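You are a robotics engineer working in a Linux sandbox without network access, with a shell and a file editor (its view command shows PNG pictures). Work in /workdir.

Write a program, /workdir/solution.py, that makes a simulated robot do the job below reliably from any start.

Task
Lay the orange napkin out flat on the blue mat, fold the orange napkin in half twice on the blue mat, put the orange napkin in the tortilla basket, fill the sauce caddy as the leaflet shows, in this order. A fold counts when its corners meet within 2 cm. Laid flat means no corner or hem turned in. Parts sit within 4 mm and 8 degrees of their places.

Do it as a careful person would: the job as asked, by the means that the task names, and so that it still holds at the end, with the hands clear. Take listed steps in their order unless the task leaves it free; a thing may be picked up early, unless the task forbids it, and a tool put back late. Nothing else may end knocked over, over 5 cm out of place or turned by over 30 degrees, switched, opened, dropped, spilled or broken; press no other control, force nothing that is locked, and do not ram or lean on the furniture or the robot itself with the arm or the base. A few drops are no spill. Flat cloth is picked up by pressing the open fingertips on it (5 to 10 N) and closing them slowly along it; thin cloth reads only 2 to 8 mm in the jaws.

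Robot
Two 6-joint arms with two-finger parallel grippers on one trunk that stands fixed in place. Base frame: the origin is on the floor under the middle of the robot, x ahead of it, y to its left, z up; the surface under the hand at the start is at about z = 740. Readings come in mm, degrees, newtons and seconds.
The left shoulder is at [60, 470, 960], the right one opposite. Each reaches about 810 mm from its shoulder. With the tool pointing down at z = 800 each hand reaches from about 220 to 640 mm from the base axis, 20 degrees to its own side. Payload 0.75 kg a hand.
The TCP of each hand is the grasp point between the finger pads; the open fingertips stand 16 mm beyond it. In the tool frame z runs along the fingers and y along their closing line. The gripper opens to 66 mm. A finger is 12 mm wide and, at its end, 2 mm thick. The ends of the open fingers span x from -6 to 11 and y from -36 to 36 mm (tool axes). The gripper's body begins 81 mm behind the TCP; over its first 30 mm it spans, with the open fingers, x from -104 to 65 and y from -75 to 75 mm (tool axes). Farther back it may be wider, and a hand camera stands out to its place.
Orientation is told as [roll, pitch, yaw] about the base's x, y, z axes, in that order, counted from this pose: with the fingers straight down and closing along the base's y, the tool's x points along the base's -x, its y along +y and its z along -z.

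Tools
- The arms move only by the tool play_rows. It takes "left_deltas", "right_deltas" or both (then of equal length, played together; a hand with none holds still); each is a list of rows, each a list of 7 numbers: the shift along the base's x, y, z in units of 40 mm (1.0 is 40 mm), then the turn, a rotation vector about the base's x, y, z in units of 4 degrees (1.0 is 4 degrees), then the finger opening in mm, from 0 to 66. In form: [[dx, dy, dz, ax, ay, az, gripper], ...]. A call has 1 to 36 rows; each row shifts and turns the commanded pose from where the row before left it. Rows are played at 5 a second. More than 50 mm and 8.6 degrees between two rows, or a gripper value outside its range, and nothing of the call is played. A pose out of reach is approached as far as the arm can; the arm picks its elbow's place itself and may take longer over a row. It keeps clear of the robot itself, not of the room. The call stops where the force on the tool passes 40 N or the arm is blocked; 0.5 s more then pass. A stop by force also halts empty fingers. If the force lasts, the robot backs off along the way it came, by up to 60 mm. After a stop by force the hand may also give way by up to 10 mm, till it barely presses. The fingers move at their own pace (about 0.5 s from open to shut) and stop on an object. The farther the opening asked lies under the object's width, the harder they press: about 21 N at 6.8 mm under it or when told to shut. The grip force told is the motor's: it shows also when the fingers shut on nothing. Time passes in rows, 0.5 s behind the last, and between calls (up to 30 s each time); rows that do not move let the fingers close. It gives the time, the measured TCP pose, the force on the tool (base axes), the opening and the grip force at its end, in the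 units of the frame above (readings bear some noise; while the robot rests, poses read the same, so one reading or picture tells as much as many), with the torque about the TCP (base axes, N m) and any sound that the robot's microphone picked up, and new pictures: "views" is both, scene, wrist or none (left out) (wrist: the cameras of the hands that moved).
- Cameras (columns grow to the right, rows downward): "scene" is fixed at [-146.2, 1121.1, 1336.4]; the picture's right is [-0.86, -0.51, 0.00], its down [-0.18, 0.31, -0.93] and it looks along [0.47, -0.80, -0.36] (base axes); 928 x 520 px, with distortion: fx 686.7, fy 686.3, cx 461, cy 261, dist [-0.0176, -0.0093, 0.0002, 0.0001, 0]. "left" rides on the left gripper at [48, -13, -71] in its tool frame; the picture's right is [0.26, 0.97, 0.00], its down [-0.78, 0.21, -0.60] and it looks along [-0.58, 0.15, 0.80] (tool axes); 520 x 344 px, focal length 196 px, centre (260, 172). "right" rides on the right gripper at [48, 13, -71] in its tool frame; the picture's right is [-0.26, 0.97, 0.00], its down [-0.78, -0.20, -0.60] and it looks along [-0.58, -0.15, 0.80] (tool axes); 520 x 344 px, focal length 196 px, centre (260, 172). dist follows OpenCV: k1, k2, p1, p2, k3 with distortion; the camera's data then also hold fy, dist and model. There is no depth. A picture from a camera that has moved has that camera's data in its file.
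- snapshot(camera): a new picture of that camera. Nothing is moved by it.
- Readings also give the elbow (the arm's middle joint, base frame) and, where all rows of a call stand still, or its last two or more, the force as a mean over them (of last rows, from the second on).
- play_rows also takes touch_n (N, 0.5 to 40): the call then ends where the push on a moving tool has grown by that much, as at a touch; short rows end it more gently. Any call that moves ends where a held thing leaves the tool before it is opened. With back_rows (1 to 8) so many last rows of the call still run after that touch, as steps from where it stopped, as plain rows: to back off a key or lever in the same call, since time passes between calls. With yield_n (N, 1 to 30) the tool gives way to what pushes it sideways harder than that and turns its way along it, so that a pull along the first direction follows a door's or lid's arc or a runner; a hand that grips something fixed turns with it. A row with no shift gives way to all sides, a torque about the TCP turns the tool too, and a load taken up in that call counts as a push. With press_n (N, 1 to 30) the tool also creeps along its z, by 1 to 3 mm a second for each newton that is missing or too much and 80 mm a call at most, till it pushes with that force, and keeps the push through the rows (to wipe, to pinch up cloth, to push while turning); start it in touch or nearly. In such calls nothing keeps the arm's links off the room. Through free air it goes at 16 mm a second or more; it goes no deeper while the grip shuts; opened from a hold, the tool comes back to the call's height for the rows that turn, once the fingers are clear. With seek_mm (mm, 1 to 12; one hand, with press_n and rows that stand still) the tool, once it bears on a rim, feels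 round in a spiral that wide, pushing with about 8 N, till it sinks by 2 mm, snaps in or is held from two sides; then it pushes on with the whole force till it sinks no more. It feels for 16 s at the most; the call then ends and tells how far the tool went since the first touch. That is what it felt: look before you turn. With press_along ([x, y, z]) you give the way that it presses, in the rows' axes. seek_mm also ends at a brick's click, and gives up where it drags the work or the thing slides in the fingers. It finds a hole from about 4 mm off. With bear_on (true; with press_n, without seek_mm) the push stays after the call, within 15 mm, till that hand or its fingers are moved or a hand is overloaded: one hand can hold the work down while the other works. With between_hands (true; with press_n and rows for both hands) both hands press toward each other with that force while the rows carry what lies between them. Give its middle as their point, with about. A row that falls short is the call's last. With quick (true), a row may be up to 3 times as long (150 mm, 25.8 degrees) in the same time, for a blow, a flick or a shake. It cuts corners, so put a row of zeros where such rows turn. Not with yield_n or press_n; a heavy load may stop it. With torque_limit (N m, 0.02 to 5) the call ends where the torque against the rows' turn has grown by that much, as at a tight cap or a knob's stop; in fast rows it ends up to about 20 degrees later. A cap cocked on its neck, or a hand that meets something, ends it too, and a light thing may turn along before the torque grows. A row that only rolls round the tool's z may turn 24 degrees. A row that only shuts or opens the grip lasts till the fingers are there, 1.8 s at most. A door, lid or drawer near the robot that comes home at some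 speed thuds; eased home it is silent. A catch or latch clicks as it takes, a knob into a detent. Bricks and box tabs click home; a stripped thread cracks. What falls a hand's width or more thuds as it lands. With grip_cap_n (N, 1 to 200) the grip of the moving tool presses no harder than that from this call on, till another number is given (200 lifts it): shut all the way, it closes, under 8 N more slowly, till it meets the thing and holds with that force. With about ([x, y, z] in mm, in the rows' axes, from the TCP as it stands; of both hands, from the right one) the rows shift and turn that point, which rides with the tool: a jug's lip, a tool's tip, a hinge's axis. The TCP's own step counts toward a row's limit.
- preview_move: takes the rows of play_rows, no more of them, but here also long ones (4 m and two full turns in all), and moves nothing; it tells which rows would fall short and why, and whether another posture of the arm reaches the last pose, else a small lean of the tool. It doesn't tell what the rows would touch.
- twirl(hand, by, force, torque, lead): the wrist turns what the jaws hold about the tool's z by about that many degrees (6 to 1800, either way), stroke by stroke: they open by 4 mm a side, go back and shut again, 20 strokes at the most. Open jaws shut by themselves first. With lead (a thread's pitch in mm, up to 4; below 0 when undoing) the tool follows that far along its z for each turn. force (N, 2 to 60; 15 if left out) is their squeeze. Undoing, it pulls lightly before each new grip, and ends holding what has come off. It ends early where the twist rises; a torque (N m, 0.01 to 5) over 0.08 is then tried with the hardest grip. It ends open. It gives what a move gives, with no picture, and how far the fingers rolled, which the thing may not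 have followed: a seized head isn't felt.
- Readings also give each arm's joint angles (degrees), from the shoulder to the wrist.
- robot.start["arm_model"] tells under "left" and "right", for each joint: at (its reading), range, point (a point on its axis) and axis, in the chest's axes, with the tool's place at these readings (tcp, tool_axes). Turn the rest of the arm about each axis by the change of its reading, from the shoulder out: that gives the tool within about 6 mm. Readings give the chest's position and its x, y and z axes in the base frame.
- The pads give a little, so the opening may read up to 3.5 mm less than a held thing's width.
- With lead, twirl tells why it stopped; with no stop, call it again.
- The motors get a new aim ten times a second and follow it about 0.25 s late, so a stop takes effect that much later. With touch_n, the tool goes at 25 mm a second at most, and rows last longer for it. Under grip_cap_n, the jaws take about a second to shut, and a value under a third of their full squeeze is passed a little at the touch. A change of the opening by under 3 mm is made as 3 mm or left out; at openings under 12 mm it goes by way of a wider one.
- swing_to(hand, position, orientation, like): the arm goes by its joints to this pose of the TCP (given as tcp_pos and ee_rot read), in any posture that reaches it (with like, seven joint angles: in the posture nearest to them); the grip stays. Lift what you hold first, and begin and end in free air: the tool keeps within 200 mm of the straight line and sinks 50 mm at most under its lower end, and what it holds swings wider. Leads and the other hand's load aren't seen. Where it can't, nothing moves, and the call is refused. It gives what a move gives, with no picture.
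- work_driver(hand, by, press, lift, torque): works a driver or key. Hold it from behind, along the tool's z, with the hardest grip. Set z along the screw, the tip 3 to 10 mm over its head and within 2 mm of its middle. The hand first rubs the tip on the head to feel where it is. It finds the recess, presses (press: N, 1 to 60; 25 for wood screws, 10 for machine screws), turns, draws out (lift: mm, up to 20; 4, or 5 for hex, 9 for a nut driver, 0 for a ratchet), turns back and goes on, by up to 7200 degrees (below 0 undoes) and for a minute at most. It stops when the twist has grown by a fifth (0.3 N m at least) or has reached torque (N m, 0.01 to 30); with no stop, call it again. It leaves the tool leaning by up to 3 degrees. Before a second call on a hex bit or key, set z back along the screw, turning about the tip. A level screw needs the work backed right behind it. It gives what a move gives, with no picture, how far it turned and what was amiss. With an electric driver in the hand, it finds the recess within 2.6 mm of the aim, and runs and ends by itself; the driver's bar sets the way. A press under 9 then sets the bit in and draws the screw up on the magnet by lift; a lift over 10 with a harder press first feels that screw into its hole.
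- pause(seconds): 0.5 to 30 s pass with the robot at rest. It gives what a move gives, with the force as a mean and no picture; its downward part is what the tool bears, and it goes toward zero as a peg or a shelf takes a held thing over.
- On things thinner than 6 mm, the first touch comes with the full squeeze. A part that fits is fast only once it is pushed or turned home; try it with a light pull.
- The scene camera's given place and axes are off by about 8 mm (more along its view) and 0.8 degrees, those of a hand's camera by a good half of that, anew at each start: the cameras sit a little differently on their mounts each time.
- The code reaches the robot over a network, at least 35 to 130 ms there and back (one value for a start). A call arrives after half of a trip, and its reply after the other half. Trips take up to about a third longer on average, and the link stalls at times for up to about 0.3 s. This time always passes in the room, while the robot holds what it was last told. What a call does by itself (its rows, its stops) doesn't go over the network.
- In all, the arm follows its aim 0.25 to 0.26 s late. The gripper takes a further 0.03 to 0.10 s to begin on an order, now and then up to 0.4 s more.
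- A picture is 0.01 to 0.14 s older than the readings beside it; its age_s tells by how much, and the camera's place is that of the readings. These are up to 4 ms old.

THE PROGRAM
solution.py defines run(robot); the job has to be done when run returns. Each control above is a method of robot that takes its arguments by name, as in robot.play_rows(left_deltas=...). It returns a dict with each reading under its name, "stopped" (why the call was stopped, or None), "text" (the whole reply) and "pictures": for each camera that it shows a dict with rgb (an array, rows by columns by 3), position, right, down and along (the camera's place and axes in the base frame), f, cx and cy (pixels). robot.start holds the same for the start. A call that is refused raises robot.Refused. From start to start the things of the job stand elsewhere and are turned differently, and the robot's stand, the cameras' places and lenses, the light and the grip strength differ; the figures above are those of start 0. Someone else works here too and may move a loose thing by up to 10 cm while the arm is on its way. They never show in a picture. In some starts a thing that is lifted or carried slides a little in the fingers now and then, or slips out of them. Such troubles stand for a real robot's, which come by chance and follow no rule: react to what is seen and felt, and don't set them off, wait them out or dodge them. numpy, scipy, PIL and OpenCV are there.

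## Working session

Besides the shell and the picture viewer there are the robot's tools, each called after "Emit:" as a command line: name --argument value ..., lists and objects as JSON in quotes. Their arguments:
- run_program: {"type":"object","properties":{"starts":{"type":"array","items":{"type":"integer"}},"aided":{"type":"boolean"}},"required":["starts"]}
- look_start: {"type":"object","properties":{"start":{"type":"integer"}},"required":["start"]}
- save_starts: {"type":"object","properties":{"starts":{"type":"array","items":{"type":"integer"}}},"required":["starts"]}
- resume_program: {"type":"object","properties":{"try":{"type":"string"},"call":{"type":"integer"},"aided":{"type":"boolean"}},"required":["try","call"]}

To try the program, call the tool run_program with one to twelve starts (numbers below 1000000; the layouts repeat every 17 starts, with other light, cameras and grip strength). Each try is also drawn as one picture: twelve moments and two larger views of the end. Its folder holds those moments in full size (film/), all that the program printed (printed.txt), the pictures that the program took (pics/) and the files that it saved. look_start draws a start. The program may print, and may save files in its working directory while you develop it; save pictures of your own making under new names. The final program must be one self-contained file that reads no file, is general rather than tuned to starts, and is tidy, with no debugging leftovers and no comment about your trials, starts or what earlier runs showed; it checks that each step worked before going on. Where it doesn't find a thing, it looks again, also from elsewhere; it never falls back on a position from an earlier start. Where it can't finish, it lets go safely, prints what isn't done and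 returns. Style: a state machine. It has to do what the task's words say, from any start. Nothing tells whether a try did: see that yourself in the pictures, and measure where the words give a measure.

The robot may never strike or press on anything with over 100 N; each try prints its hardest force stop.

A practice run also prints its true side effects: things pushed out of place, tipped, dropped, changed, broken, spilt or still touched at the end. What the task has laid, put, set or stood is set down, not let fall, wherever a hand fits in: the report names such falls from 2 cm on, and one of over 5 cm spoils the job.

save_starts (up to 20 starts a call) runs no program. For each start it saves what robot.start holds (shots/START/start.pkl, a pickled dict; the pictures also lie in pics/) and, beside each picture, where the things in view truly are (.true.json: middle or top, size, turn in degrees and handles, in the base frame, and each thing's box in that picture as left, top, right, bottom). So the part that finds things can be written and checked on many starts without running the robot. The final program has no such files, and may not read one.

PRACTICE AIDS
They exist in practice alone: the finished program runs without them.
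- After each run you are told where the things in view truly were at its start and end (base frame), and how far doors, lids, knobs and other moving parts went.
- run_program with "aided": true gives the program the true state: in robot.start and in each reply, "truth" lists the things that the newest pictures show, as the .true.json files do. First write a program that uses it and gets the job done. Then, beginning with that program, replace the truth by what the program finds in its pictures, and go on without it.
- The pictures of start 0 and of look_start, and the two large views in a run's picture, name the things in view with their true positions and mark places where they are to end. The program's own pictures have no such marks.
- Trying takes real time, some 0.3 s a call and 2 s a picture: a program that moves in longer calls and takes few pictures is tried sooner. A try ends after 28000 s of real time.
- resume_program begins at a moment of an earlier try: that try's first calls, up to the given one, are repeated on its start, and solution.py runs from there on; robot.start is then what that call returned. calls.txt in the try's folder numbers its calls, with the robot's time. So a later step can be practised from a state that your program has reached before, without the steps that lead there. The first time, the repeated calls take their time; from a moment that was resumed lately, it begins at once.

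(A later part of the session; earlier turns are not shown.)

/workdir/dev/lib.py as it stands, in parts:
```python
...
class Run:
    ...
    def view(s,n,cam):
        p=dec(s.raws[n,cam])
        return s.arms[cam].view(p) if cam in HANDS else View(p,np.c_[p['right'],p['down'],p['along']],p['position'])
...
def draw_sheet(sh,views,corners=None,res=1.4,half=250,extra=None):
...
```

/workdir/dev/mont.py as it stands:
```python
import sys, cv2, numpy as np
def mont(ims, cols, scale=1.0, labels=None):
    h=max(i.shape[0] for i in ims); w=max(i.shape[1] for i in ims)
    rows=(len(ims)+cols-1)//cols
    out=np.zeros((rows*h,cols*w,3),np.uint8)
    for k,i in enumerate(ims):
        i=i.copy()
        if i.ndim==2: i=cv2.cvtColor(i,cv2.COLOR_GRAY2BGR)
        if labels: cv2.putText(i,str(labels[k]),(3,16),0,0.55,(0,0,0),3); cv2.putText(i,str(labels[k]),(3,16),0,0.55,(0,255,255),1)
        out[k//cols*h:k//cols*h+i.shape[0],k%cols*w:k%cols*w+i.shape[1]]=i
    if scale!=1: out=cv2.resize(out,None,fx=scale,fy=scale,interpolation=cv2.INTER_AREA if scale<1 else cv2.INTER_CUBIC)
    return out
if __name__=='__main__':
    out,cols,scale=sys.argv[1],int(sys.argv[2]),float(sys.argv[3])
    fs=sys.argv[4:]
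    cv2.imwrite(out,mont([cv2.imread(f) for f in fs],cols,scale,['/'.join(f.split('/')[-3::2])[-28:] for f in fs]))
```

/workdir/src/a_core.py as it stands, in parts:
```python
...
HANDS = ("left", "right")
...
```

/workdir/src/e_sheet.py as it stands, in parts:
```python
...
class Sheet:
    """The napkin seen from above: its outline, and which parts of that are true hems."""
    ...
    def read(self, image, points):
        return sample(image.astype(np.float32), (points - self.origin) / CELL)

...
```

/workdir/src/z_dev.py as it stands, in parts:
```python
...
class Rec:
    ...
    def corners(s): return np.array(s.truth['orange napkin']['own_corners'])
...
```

Emit:
run_program --starts '[0,1,2,3,4,5,6,7,12,13,14,15]' --aided true

```text
start 0: the program ran to its end; ended at 273 s after 131 calls; force stops 1, the hardest at 40 N; side effects: none; picture: runs/018_start0/film.png
truly, at the start (base frame, mm): orange napkin middle [616.0, 375.0, 756.0], its own corners [[530.0, 439.0, 758.0], [594.0, 327.0, 742.0], [627.0, 339.0, 783.0], [661.0, 456.0, 741.0]], 29% lying open; blue mat top [435.0, -25.0, 742.0], turned -90.0 degrees; tortilla basket top [364.0, 324.0, 745.0], turned -99.0 degrees; sauce caddy middle [503.0, -440.0, 770.0], turned -93.0 degrees; red sauce bottle middle [370.0, -510.0, 801.0], turned -91.0 degrees; green sauce bottle middle [376.0, -275.0, 801.0], turned -39.0 degrees; yellow sauce bottle middle [331.0, -442.0, 801.0], turned -48.0 degrees; salt shaker middle [441.0, -279.0, 774.0], turned 178.0 degrees; pepper shaker middle [265.0, -353.0, 774.0], turned -121.0 degrees; chili shaker middle [279.0, -272.0, 774.0], turned -51.0 degrees; tortilla basket middle [364.0, 324.0, 757.0], turned -99.0 degrees
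truly, at the end (base frame, mm): orange napkin middle [385.0, 217.0, 762.0], its own corners [[309.0, 393.0, 746.0], [404.0, 205.0, 740.0], [306.0, 76.0, 750.0], [468.0, 243.0, 745.0]], 42% lying open; blue mat top [435.0, -25.0, 742.0], turned -90.0 degrees; tortilla basket top [364.0, 324.0, 745.0], turned -99.0 degrees; sauce caddy middle [503.0, -440.0, 770.0], turned -93.0 degrees; red sauce bottle middle [370.0, -510.0, 801.0], turned -91.0 degrees; green sauce bottle middle [376.0, -275.0, 801.0], turned -39.0 degrees; yellow sauce bottle middle [331.0, -442.0, 801.0], turned -48.0 degrees; salt shaker middle [441.0, -279.0, 774.0], turned 178.0 degrees; pepper shaker middle [265.0, -353.0, 774.0], turned -121.0 degrees; chili shaker middle [279.0, -272.0, 774.0], turned -51.0 degrees; tortilla basket middle [364.0, 324.0, 757.0], turned -99.0 degrees
{'noflip': 0, 'shake': 0, 'reach2': 26, 'pick': 'nip'}
flat after 5 171.2 C[[549,-148,754],[544,141,744],[250,134,752],[262,-155,743]] P[287,289,289,294,409,411] o0.96
fold1 C[[258,-156,744],[254,118,751],[253,135,749],[268,-157,743]] P[10,17,274,275,291,292] o0.48
jog1 C[[258,-156,744],[254,118,751],[253,135,749],[268,-157,743]] P[10,17,274,275,291,292] o0.48
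w2 ] w2.0
fold2 C[[250,158,743],[255,128,750],[254,136,747],[315,109,749]] P[8,22,30,63,67,81] o0.26
jog2 C[[250,158,743],[255,128,749],[254,136,747],[315,108,749]] P[8,22,30,63,67,82] o0.26
away True C[[309,393,746],[404,205,740],[306,76,750],[468,243,745]] P[74,162,211,219,233,317] o0.42

start 1: the program ran to its end; ended at 212 s after 109 calls; force stops 1, the hardest at 48 N; side effects: none; picture: runs/018_start1/film.png
truly, at the start (base frame, mm): orange napkin middle [632.0, 350.0, 757.0], its own corners [[578.0, 420.0, 750.0], [616.0, 300.0, 742.0], [625.0, 305.0, 773.0], [661.0, 452.0, 741.0]], 29% lying open; blue mat top [435.0, -25.0, 742.0], turned -90.0 degrees; tortilla basket top [371.0, 336.0, 745.0], turned -105.0 degrees; sauce caddy middle [524.0, -326.0, 770.0], turned 4.0 degrees; red sauce bottle middle [431.0, -456.0, 801.0], turned -97.0 degrees; green sauce bottle middle [525.0, -538.0, 801.0], turned -116.0 degrees; yellow sauce bottle middle [304.0, -421.0, 801.0], turned -2.0 degrees; salt shaker middle [319.0, -536.0, 774.0], turned -150.0 degrees; pepper shaker middle [358.0, -344.0, 774.0], turned -111.0 degrees; chili shaker middle [305.0, -280.0, 774.0], turned 34.0 degrees; tortilla basket middle [371.0, 336.0, 757.0], turned -105.0 degrees
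truly, at the end (base frame, mm): orange napkin middle [447.0, 16.0, 750.0], its own corners [[312.0, -69.0, 751.0], [432.0, 156.0, 743.0], [393.0, 111.0, 743.0], [524.0, -122.0, 743.0]], 49% lying open; blue mat top [435.0, -25.0, 742.0], turned -90.0 degrees; tortilla basket top [371.0, 336.0, 745.0], turned -105.0 degrees; sauce caddy middle [524.0, -326.0, 770.0], turned 4.0 degrees; red sauce bottle middle [431.0, -456.0, 801.0], turned -97.0 degrees; green sauce bottle middle [525.0, -538.0, 801.0], turned -116.0 degrees; yellow sauce bottle middle [304.0, -421.0, 801.0], turned -2.0 degrees; salt shaker middle [319.0, -536.0, 774.0], turned -150.0 degrees; pepper shaker middle [358.0, -344.0, 774.0], turned -111.0 degrees; chili shaker middle [305.0, -280.0, 774.0], turned 34.0 degrees; tortilla basket middle [371.0, 336.0, 757.0], turned -105.0 degrees; sauce caddy leaflet middle [766.0, -216.0, 873.0], turned -89.0 degrees
{'noflip': 1, 'shake': 0, 'reach2': 31, 'pick': 'nip'}
not flat

start 2: the program ran to its end; ended at 205 s after 97 calls; force stops 0; side effects: none; picture: runs/018_start2/film.png
truly, at the start (base frame, mm): orange napkin middle [658.0, 301.0, 759.0], its own corners [[594.0, 377.0, 741.0], [626.0, 243.0, 742.0], [650.0, 278.0, 783.0], [682.0, 394.0, 741.0]], 28% lying open; blue mat top [435.0, -25.0, 742.0], turned -90.0 degrees; tortilla basket top [391.0, 338.0, 745.0], turned -95.0 degrees; sauce caddy middle [577.0, -348.0, 770.0], turned 163.0 degrees; red sauce bottle middle [299.0, -459.0, 801.0], turned -44.0 degrees; green sauce bottle middle [379.0, -415.0, 801.0], turned 96.0 degrees; yellow sauce bottle middle [410.0, -481.0, 801.0], turned 113.0 degrees; salt shaker middle [354.0, -280.0, 774.0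], turned 141.0 degrees; pepper shaker middle [391.0, -574.0, 774.0], turned -77.0 degrees; chili shaker middle [345.0, -347.0, 774.0], turned -110.0 degrees; tortilla basket middle [391.0, 338.0, 757.0], turned -95.0 degrees
truly, at the end (base frame, mm): orange napkin middle [408.0, -5.0, 745.0], its own corners [[289.0, -160.0, 752.0], [554.0, -133.0, 754.0], [550.0, 126.0, 749.0], [305.0, 83.0, 759.0]], 86% lying open; blue mat top [435.0, -25.0, 742.0], turned -90.0 degrees; tortilla basket top [391.0, 338.0, 745.0], turned -95.0 degrees; sauce caddy middle [577.0, -348.0, 770.0], turned 163.0 degrees; red sauce bottle middle [299.0, -459.0, 801.0], turned -44.0 degrees; green sauce bottle middle [379.0, -415.0, 801.0], turned 96.0 degrees; yellow sauce bottle middle [410.0, -481.0, 801.0], turned 113.0 degrees; salt shaker middle [354.0, -280.0, 774.0], turned 141.0 degrees; pepper shaker middle [391.0, -574.0, 774.0], turned -77.0 degrees; chili shaker middle [345.0, -347.0, 774.0], turned -110.0 degrees; tortilla basket middle [391.0, 338.0, 757.0], turned -95.0 degrees
{'noflip': 0, 'shake': 1, 'reach2': 36, 'pick': 'nip'}
not flat

start 3: the program ran to its end; ended at 220 s after 106 calls; force stops 0; side effects: none; picture: runs/018_start3/film.png
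truly, at the start (base frame, mm): orange napkin middle [608.0, 341.0, 755.0], its own corners [[545.0, 407.0, 753.0], [573.0, 300.0, 742.0], [632.0, 326.0, 776.0], [664.0, 443.0, 741.0]], 30% lying open; blue mat top [435.0, -25.0, 742.0], turned -90.0 degrees; tortilla basket top [381.0, 372.0, 745.0], turned -80.0 degrees; sauce caddy middle [553.0, -352.0, 770.0], turned 159.0 degrees; red sauce bottle middle [340.0, -475.0, 801.0], turned 148.0 degrees; green sauce bottle middle [444.0, -530.0, 801.0], turned -116.0 degrees; yellow sauce bottle middle [399.0, -369.0, 801.0], turned -98.0 degrees; salt shaker middle [322.0, -407.0, 774.0], turned -176.0 degrees; pepper shaker middle [357.0, -552.0, 774.0], turned -170.0 degrees; chili shaker middle [324.0, -325.0, 774.0], turned -133.0 degrees; tortilla basket middle [381.0, 372.0, 757.0], turned -80.0 degrees
truly, at the end (base frame, mm): orange napkin middle [404.0, 4.0, 746.0], its own corners [[536.0, -152.0, 743.0], [284.0, -132.0, 748.0], [265.0, 126.0, 749.0], [536.0, 136.0, 766.0]], 86% lying open; blue mat top [435.0, -25.0, 742.0], turned -90.0 degrees; tortilla basket top [381.0, 372.0, 745.0], turned -80.0 degrees; sauce caddy middle [553.0, -352.0, 770.0], turned 159.0 degrees; red sauce bottle middle [340.0, -475.0, 801.0], turned 148.0 degrees; green sauce bottle middle [444.0, -530.0, 801.0], turned -116.0 degrees; yellow sauce bottle middle [399.0, -369.0, 801.0], turned -98.0 degrees; salt shaker middle [322.0, -407.0, 774.0], turned -176.0 degrees; pepper shaker middle [357.0, -552.0, 774.0], turned -170.0 degrees; chili shaker middle [324.0, -325.0, 774.0], turned -133.0 degrees; tortilla basket middle [381.0, 372.0, 757.0], turned -80.0 degrees
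{'noflip': 1, 'shake': 1, 'reach2': 26, 'pick': 'nip'}
not flat

start 4: the program ran to its end; ended at 196 s after 102 calls; force stops 0; side effects: none; picture: runs/018_start4/film.png
truly, at the start (base frame, mm): orange napkin middle [628.0, 335.0, 756.0], its own corners [[582.0, 427.0, 751.0], [574.0, 306.0, 741.0], [659.0, 315.0, 768.0], [690.0, 407.0, 741.0]], 29% lying open; blue mat top [435.0, -25.0, 742.0], turned -90.0 degrees; tortilla basket top [395.0, 329.0, 745.0], turned -85.0 degrees; sauce caddy middle [588.0, -372.0, 770.0], turned 93.0 degrees; red sauce bottle middle [245.0, -315.0, 801.0], turned -98.0 degrees; green sauce bottle middle [287.0, -498.0, 801.0], turned 110.0 degrees; yellow sauce bottle middle [373.0, -406.0, 801.0], turned -167.0 degrees; salt shaker middle [387.0, -318.0, 774.0], turned 5.0 degrees; pepper shaker middle [408.0, -506.0, 774.0], turned 126.0 degrees; chili shaker middle [289.0, -431.0, 774.0], turned 150.0 degrees; sauce caddy leaflet middle [789.0, -250.0, 873.0], turned -86.0 degrees; tortilla basket middle [395.0, 329.0, 757.0], turned -85.0 degrees
truly, at the end (base frame, mm): orange napkin middle [427.0, -36.0, 747.0], its own corners [[286.0, -94.0, 743.0], [292.0, 67.0, 748.0], [561.0, 74.0, 753.0], [533.0, -105.0, 761.0]], 65% lying open; blue mat top [435.0, -25.0, 742.0], turned -90.0 degrees; tortilla basket top [395.0, 329.0, 745.0], turned -85.0 degrees; sauce caddy middle [588.0, -372.0, 770.0], turned 93.0 degrees; red sauce bottle middle [245.0, -315.0, 801.0], turned -98.0 degrees; green sauce bottle middle [287.0, -498.0, 801.0], turned 110.0 degrees; yellow sauce bottle middle [373.0, -406.0, 801.0], turned -167.0 degrees; salt shaker middle [387.0, -318.0, 774.0],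 turned 5.0 degrees; pepper shaker middle [408.0, -506.0, 774.0], turned 126.0 degrees; chili shaker middle [289.0, -431.0, 774.0], turned 150.0 degrees; tortilla basket middle [395.0, 329.0, 757.0], turned -85.0 degrees
{'noflip': 0, 'shake': 0, 'reach2': 31, 'pick': 'spine'}
not flat

start 5: the program ran to its end; ended at 215 s after 102 calls; force stops 0; side effects: none; picture: runs/018_start5/film.png
truly, at the start (base frame, mm): orange napkin middle [660.0, 346.0, 754.0], its own corners [[591.0, 413.0, 753.0], [617.0, 298.0, 742.0], [687.0, 347.0, 767.0], [697.0, 459.0, 741.0]], 31% lying open; blue mat top [435.0, -25.0, 742.0], turned -90.0 degrees; tortilla basket top [377.0, 340.0, 745.0], turned -77.0 degrees; sauce caddy middle [558.0, -382.0, 770.0], turned -143.0 degrees; red sauce bottle middle [395.0, -304.0, 801.0], turned -168.0 degrees; green sauce bottle middle [258.0, -438.0, 801.0], turned -55.0 degrees; yellow sauce bottle middle [274.0, -525.0, 801.0], turned -81.0 degrees; salt shaker middle [265.0, -368.0, 774.0], turned -20.0 degrees; pepper shaker middle [398.0, -387.0, 774.0], turned 160.0 degrees; chili shaker middle [303.0, -277.0, 774.0], turned -26.0 degrees; tortilla basket middle [377.0, 340.0, 757.0], turned -77.0 degrees
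truly, at the end (base frame, mm): orange napkin middle [421.0, 6.0, 747.0], its own corners [[269.0, -82.0, 747.0], [292.0, 148.0, 743.0], [582.0, 118.0, 745.0], [547.0, -75.0, 746.0]], 77% lying open; blue mat top [435.0, -25.0, 742.0], turned -90.0 degrees; tortilla basket top [377.0, 340.0, 745.0], turned -77.0 degrees; sauce caddy middle [558.0, -382.0, 770.0], turned -143.0 degrees; red sauce bottle middle [395.0, -304.0, 801.0], turned -168.0 degrees; green sauce bottle middle [258.0, -438.0, 801.0], turned -55.0 degrees; yellow sauce bottle middle [274.0, -525.0, 801.0], turned -81.0 degrees; salt shaker middle [265.0, -368.0, 774.0], turned -20.0 degrees; pepper shaker middle [398.0, -387.0, 774.0], turned 160.0 degrees; chili shaker middle [303.0, -277.0, 774.0], turned -26.0 degrees; tortilla basket middle [377.0, 340.0, 757.0], turned -77.0 degrees
{'noflip': 1, 'shake': 0, 'reach2': 36, 'pick': 'spine'}
not flat

start 6: the program ran to its end; ended at 341 s after 161 calls; force stops 1, the hardest at 45 N; side effects: none; picture: runs/018_start6/film.png
truly, at the start (base frame, mm): orange napkin middle [645.0, 225.0, 755.0], its own corners [[578.0, 315.0, 753.0], [599.0, 180.0, 742.0], [637.0, 208.0, 782.0], [689.0, 306.0, 741.0]], 29% lying open; blue mat top [485.0, -75.0, 742.0], turned -90.0 degrees; tortilla basket top [398.0, 312.0, 745.0], turned -95.0 degrees; sauce caddy middle [629.0, -454.0, 770.0], turned 124.0 degrees; red sauce bottle middle [420.0, -589.0, 801.0], turned -160.0 degrees; green sauce bottle middle [484.0, -305.0, 801.0], turned -82.0 degrees; yellow sauce bottle middle [411.0, -353.0, 801.0], turned 119.0 degrees; salt shaker middle [334.0, -353.0, 774.0], turned 61.0 degrees; pepper shaker middle [440.0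, -418.0, 774.0], turned -76.0 degrees; chili shaker middle [363.0, -436.0, 774.0], turned -93.0 degrees; tortilla basket middle [398.0, 312.0, 757.0], turned -95.0 degrees
truly, at the end (base frame, mm): orange napkin middle [416.0, 332.0, 759.0], its own corners [[347.0, 233.0, 754.0], [393.0, 324.0, 759.0], [381.0, 266.0, 746.0], [330.0, 343.0, 746.0]], 24% lying open; blue mat top [485.0, -75.0, 742.0], turned -90.0 degrees; tortilla basket top [398.0, 310.0, 745.0], turned -95.0 degrees; sauce caddy middle [629.0, -454.0, 770.0], turned 124.0 degrees; red sauce bottle middle [420.0, -589.0, 801.0], turned -160.0 degrees; green sauce bottle middle [484.0, -305.0, 801.0], turned -82.0 degrees; yellow sauce bottle middle [411.0, -353.0, 801.0], turned 119.0 degrees; salt shaker middle [334.0, -353.0, 774.0], turned 61.0 degrees; pepper shaker middle [440.0, -418.0, 774.0], turned -76.0 degrees; chili shaker middle [363.0, -436.0, 774.0], turned -93.0 degrees; tortilla basket middle [398.0, 310.0, 757.0], turned -95.0 degrees
{'noflip': 0, 'shake': 1, 'reach2': 26, 'pick': 'spine'}
flat after 7 248.6 C[[314,-207,743],[332,77,745],[607,86,751],[602,-194,743]] P[275,280,285,288,383,414] o0.89
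fold1 C[[318,-206,743],[334,83,743],[314,73,760],[313,-193,757]] P[14,22,266,277,279,289] o0.47
jog1 C[[318,-206,743],[334,83,743],[315,73,760],[313,-193,757]] P[14,21,266,277,279,289] o0.47
w2 ] w1.9
fold2 C[[267,-7,741],[332,85,743],[285,94,746],[332,113,743]] P[28,48,51,103,113,136] o0.31
jog2 C[[267,-7,741],[332,85,743],[285,94,747],[331,114,743]] P[29,48,50,103,113,137] o0.31
away True C[[347,233,754],[393,324,759],[381,266,746],[330,343,746]] P[47,59,66,92,102,111] o0.24

start 7: the program ran to its end; ended at 222 s after 104 calls; force stops 0; side effects: none; picture: runs/018_start7/film.png
truly, at the start (base frame, mm): orange napkin middle [664.0, 321.0, 757.0], its own corners [[572.0, 371.0, 752.0], [631.0, 256.0, 742.0], [662.0, 281.0, 772.0], [686.0, 397.0, 741.0]], 29% lying open; blue mat top [485.0, -75.0, 742.0], turned -90.0 degrees; tortilla basket top [396.0, 308.0, 745.0], turned -89.0 degrees; sauce caddy middle [626.0, -377.0, 771.0], turned 51.0 degrees; red sauce bottle middle [320.0, -448.0, 801.0], turned -134.0 degrees; green sauce bottle middle [533.0, -607.0, 801.0], turned 72.0 degrees; yellow sauce bottle middle [419.0, -385.0, 801.0], turned -6.0 degrees; salt shaker middle [372.0, -513.0, 774.0], turned -80.0 degrees; pepper shaker middle [424.0, -324.0, 774.0], turned -47.0 degrees; chili shaker middle [330.0, -320.0, 774.0], turned -116.0 degrees; tortilla basket middle [396.0, 308.0, 757.0], turned -89.0 degrees
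truly, at the end (base frame, mm): orange napkin middle [453.0, -37.0, 750.0], its own corners [[599.0, 40.0, 746.0], [363.0, 62.0, 745.0], [353.0, -167.0, 747.0], [581.0, -152.0, 749.0]], 70% lying open; blue mat top [485.0, -75.0, 742.0], turned -90.0 degrees; tortilla basket top [396.0, 308.0, 745.0], turned -89.0 degrees; sauce caddy middle [626.0, -377.0, 771.0], turned 51.0 degrees; red sauce bottle middle [320.0, -448.0, 801.0], turned -134.0 degrees; green sauce bottle middle [533.0, -607.0, 801.0], turned 72.0 degrees; yellow sauce bottle middle [419.0, -385.0, 801.0], turned -6.0 degrees; salt shaker middle [372.0, -513.0, 774.0], turned -80.0 degrees; pepper shaker middle [424.0, -324.0, 774.0], turned -47.0 degrees; chili shaker middle [330.0, -320.0, 774.0], turned -116.0 degrees; tortilla basket middle [396.0, 308.0, 757.0], turned -89.0 degrees
{'noflip': 1, 'shake': 1, 'reach2': 31, 'pick': 'spine'}
not flat

start 12: the program ran to its end; ended at 171 s after 83 calls; force stops 0; side effects: none; picture: runs/018_start12/film.png
truly, at the start (base frame, mm): orange napkin middle [648.0, 243.0, 757.0], its own corners [[565.0, 309.0, 742.0], [608.0, 185.0, 742.0], [637.0, 211.0, 775.0], [667.0, 330.0, 741.0]], 29% lying open; blue mat top [435.0, -75.0, 742.0], turned -90.0 degrees; tortilla basket top [369.0, 320.0, 745.0], turned -89.0 degrees; sauce caddy middle [554.0, -383.0, 770.0], turned -92.0 degrees; red sauce bottle middle [349.0, -354.0, 801.0], turned -96.0 degrees; green sauce bottle middle [413.0, -381.0, 801.0], turned -107.0 degrees; yellow sauce bottle middle [279.0, -361.0, 801.0], turned 68.0 degrees; salt shaker middle [412.0, -527.0, 774.0], turned 87.0 degrees; pepper shaker middle [313.0, -468.0, 774.0], turned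 -8.0 degrees; chili shaker middle [286.0, -298.0, 774.0], turned -164.0 degrees; tortilla basket middle [369.0, 320.0, 757.0], turned -89.0 degrees; sauce caddy leaflet middle [763.0, -178.0, 873.0], turned -93.0 degrees
truly, at the end (base frame, mm): orange napkin middle [410.0, -61.0, 745.0], its own corners [[554.0, 80.0, 744.0], [538.0, -189.0, 750.0], [271.0, -211.0, 752.0], [269.0, 84.0, 743.0]], 93% lying open; blue mat top [435.0, -75.0, 742.0], turned -90.0 degrees; tortilla basket top [369.0, 320.0, 745.0], turned -89.0 degrees; sauce caddy middle [554.0, -383.0, 770.0], turned -92.0 degrees; red sauce bottle middle [349.0, -354.0, 801.0], turned -96.0 degrees; green sauce bottle middle [413.0, -381.0, 801.0], turned -107.0 degrees; yellow sauce bottle middle [279.0, -361.0, 801.0], turned 68.0 degrees; salt shaker middle [412.0, -527.0, 774.0], turned 87.0 degrees; pepper shaker middle [313.0, -468.0, 774.0], turned -8.0 degrees; chili shaker middle [286.0, -298.0, 774.0], turned -164.0 degrees; sauce caddy leaflet middle [763.0, -178.0, 873.0], turned -93.0 degrees; tortilla basket middle [369.0, 320.0, 757.0], turned -89.0 degrees
{'noflip': 0, 'shake': 0, 'reach2': 26, 'pick': 'spine'}
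flat after 5 162.1 C[[557,80,743],[554,-188,746],[268,-212,752],[263,83,743]] P[268,287,294,295,398,411] o0.95
fold 1 failed

start 13: the program ran to its end; ended at 229 s after 110 calls; force stops 0; side effects: none; picture: runs/018_start13/film.png
truly, at the start (base frame, mm): orange napkin middle [631.0, 324.0, 757.0], its own corners [[590.0, 429.0, 741.0], [584.0, 293.0, 741.0], [693.0, 325.0, 758.0], [682.0, 424.0, 741.0]], 31% lying open; blue mat top [435.0, -25.0, 742.0], turned -90.0 degrees; tortilla basket top [373.0, 314.0, 745.0], turned -86.0 degrees; sauce caddy middle [564.0, -359.0, 770.0], turned -5.0 degrees; red sauce bottle middle [361.0, -541.0, 801.0], turned -160.0 degrees; green sauce bottle middle [345.0, -349.0, 801.0], turned 97.0 degrees; yellow sauce bottle middle [272.0, -303.0, 801.0], turned 92.0 degrees; salt shaker middle [433.0, -493.0, 774.0], turned 40.0 degrees; pepper shaker middle [279.0, -420.0, 774.0], turned 88.0 degrees; chili shaker middle [411.0, -324.0, 774.0], turned 88.0 degrees; tortilla basket middle [373.0, 314.0, 757.0], turned -86.0 degrees; sauce caddy leaflet middle [780.0, -271.0, 873.0], turned -90.0 degrees
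truly, at the end (base frame, mm): orange napkin middle [415.0, 16.0, 747.0], its own corners [[270.0, -104.0, 743.0], [557.0, -98.0, 762.0], [505.0, 32.0, 749.0], [275.0, 111.0, 744.0]], 71% lying open; blue mat top [435.0, -25.0, 742.0], turned -90.0 degrees; tortilla basket top [373.0, 314.0, 745.0], turned -86.0 degrees; sauce caddy middle [564.0, -359.0, 770.0], turned -5.0 degrees; red sauce bottle middle [361.0, -541.0, 801.0], turned -160.0 degrees; green sauce bottle middle [345.0, -349.0, 801.0], turned 97.0 degrees; yellow sauce bottle middle [272.0, -303.0, 801.0], turned 92.0 degrees; salt shaker middle [433.0, -493.0, 774.0], turned 40.0 degrees; pepper shaker middle [279.0, -420.0, 774.0], turned 88.0 degrees; chili shaker middle [411.0, -324.0, 774.0], turned 88.0 degrees; tortilla basket middle [373.0, 314.0, 757.0], turned -86.0 degrees
{'noflip': 1, 'shake': 0, 'reach2': 31, 'pick': 'spine'}
not flat

start 14: the program ran to its end; ended at 244 s after 104 calls; force stops 0; side effects: none; picture: runs/018_start14/film.png
truly, at the start (base frame, mm): orange napkin middle [622.0, 322.0, 756.0], its own corners [[569.0, 413.0, 745.0], [580.0, 281.0, 742.0], [669.0, 308.0, 773.0], [667.0, 412.0, 741.0]], 31% lying open; blue mat top [435.0, -25.0, 742.0], turned -90.0 degrees; tortilla basket top [397.0, 309.0, 745.0], turned -87.0 degrees; sauce caddy middle [605.0, -408.0, 770.0], turned -80.0 degrees; red sauce bottle middle [401.0, -324.0, 801.0], turned 94.0 degrees; green sauce bottle middle [449.0, -409.0, 801.0], turned -45.0 degrees; yellow sauce bottle middle [478.0, -518.0, 801.0], turned 147.0 degrees; salt shaker middle [392.0, -569.0, 774.0], turned 9.0 degrees; pepper shaker middle [386.0, -476.0, 774.0], turned -60.0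 degrees; chili shaker middle [346.0, -308.0, 774.0], turned -84.0 degrees; tortilla basket middle [397.0, 309.0, 757.0], turned -87.0 degrees; sauce caddy leaflet middle [802.0, -230.0, 873.0], turned -90.0 degrees
truly, at the end (base frame, mm): orange napkin middle [361.0, 140.0, 752.0], its own corners [[528.0, 115.0, 762.0], [322.0, 122.0, 754.0], [182.0, 114.0, 723.0], [295.0, 83.0, 756.0]], 34% lying open; blue mat top [435.0, -25.0, 742.0], turned -90.0 degrees; tortilla basket top [397.0, 309.0, 745.0], turned -87.0 degrees; sauce caddy middle [605.0, -408.0, 770.0], turned -80.0 degrees; red sauce bottle middle [401.0, -324.0, 801.0], turned 94.0 degrees; green sauce bottle middle [449.0, -409.0, 801.0], turned -45.0 degrees; yellow sauce bottle middle [478.0, -518.0, 801.0], turned 147.0 degrees; salt shaker middle [392.0, -569.0, 774.0], turned 9.0 degrees; pepper shaker middle [386.0, -476.0, 774.0], turned -60.0 degrees; chili shaker middle [346.0, -308.0, 774.0], turned -84.0 degrees; tortilla basket middle [397.0, 309.0, 757.0], turned -87.0 degrees
{'noflip': 0, 'shake': 1, 'reach2': 36, 'pick': 'spine'}
not flat

start 15: the program ran to its end; ended at 254 s after 122 calls; force stops 0; side effects: none; picture: runs/018_start15/film.png
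truly, at the start (base frame, mm): orange napkin middle [643.0, 284.0, 755.0], its own corners [[594.0, 369.0, 754.0], [592.0, 254.0, 742.0], [688.0, 274.0, 764.0], [708.0, 354.0, 741.0]], 29% lying open; blue mat top [435.0, -25.0, 742.0], turned -90.0 degrees; tortilla basket top [338.0, 355.0, 745.0], turned -91.0 degrees; sauce caddy middle [597.0, -484.0, 770.0], turned 72.0 degrees; red sauce bottle middle [370.0, -333.0, 801.0], turned 55.0 degrees; green sauce bottle middle [542.0, -324.0, 801.0], turned -66.0 degrees; yellow sauce bottle middle [385.0, -418.0, 801.0], turned 54.0 degrees; salt shaker middle [459.0, -296.0, 774.0], turned 16.0 degrees; pepper shaker middle [313.0, -534.0, 774.0], turned -6.0 degrees; chili shaker middle [273.0, -296.0, 774.0], turned 11.0 degrees; tortilla basket middle [338.0, 355.0, 757.0], turned -91.0 degrees
truly, at the end (base frame, mm): orange napkin middle [357.0, 375.0, 761.0], its own corners [[285.0, 377.0, 746.0], [411.0, 378.0, 746.0], [419.0, 357.0, 750.0], [310.0, 401.0, 750.0]], 23% lying open; blue mat top [435.0, -25.0, 742.0], turned -90.0 degrees; tortilla basket top [338.0, 355.0, 745.0], turned -91.0 degrees; sauce caddy middle [597.0, -484.0, 770.0], turned 72.0 degrees; red sauce bottle middle [370.0, -333.0, 801.0], turned 55.0 degrees; green sauce bottle middle [542.0, -324.0, 801.0], turned -66.0 degrees; yellow sauce bottle middle [385.0, -418.0, 801.0], turned 54.0 degrees; salt shaker middle [459.0, -296.0, 774.0], turned 16.0 degrees; pepper shaker middle [313.0, -534.0, 774.0], turned -6.0 degrees; chili shaker middle [273.0, -296.0, 774.0], turned 11.0 degrees; tortilla basket middle [338.0, 355.0, 757.0], turned -91.0 degrees
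{'noflip': 1, 'shake': 1, 'reach2': 26, 'pick': 'spine'}
flat after 4 157.8 C[[260,-135,748],[554,-135,743],[550,141,758],[270,131,754]] P[266,276,280,294,389,400] o0.96
fold1 C[[262,-137,743],[257,-131,757],[261,142,752],[270,145,753]] P[8,9,273,276,279,282] o0.46
jog1 C[[262,-137,743],[257,-131,757],[261,142,752],[270,145,753]] P[8,9,273,276,279,282] o0.46
w2 ] w1.6
fold2 C[[219,56,741],[276,187,741],[265,171,743],[270,148,750]] P[19,24,39,105,124,143] o0.31
jog2 C[[219,57,741],[272,170,747],[266,164,743],[272,144,754]] P[8,21,26,102,117,125] o0.29
away True C[[285,377,746],[411,378,746],[419,357,750],[310,401,750]] P[22,35,104,118,126,135] o0.23
```

```bash
cd /workdir; cat > dev/show.py <<'EOF'
exec(open('/workdir/dev/lib.py').read())
def panels(d,res=2.3,names=('look',)):
    r=Run(d); ims=[];lab=[]; M=r.marks
    for q,(n,k) in enumerate(M):
        if k['name'] not in names: continue
        ks=[x for x in r.raws if n-1<=x[0]<=n and x[1] in HANDS]; V=[r.view(*x) for x in ks]
        sh=Sheet(V,r.mat)
        nx=M[q+1][1] if q+1<len(M) else {}
        ex=[nx[z] for z in('a','b','xy') if z in nx]
        ims.append(draw_sheet(sh,V,r.corners[n],res=res,half=225,extra=ex))
        tt=[m for _,m in M[q+1:q+3] if m['name']=='taut']
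        lab.append('%d#%d %.0f '%(r.num,n,sh.area/900)+(('E' if nx.get('edge') else 'N')+'%d'%nx['way'] if 'way' in nx else '')+(' s%.0f'%tt[0]['span'] if tt else ''))
    return ims,lab
if __name__=='__main__':
    pre=sys.argv[1]; rows=[panels(f'{pre}_start{s}') for s in sys.argv[2:]]; rows=[x for x in rows if x[0]]; c=min(8,max(len(i) for i,l in rows)); I=[];Lb=[]
    for i,l in rows:
        p=(-len(i))%c; I+=i+[i[0]*0]*p; Lb+=l+['']*p
    cv2.imwrite('/workdir/tmp/a.png',mont(I,c,1,Lb))
EOF
python3 dev/show.py 018 1 2 3 4 5 7 13 14
```

```text
(no output)
```

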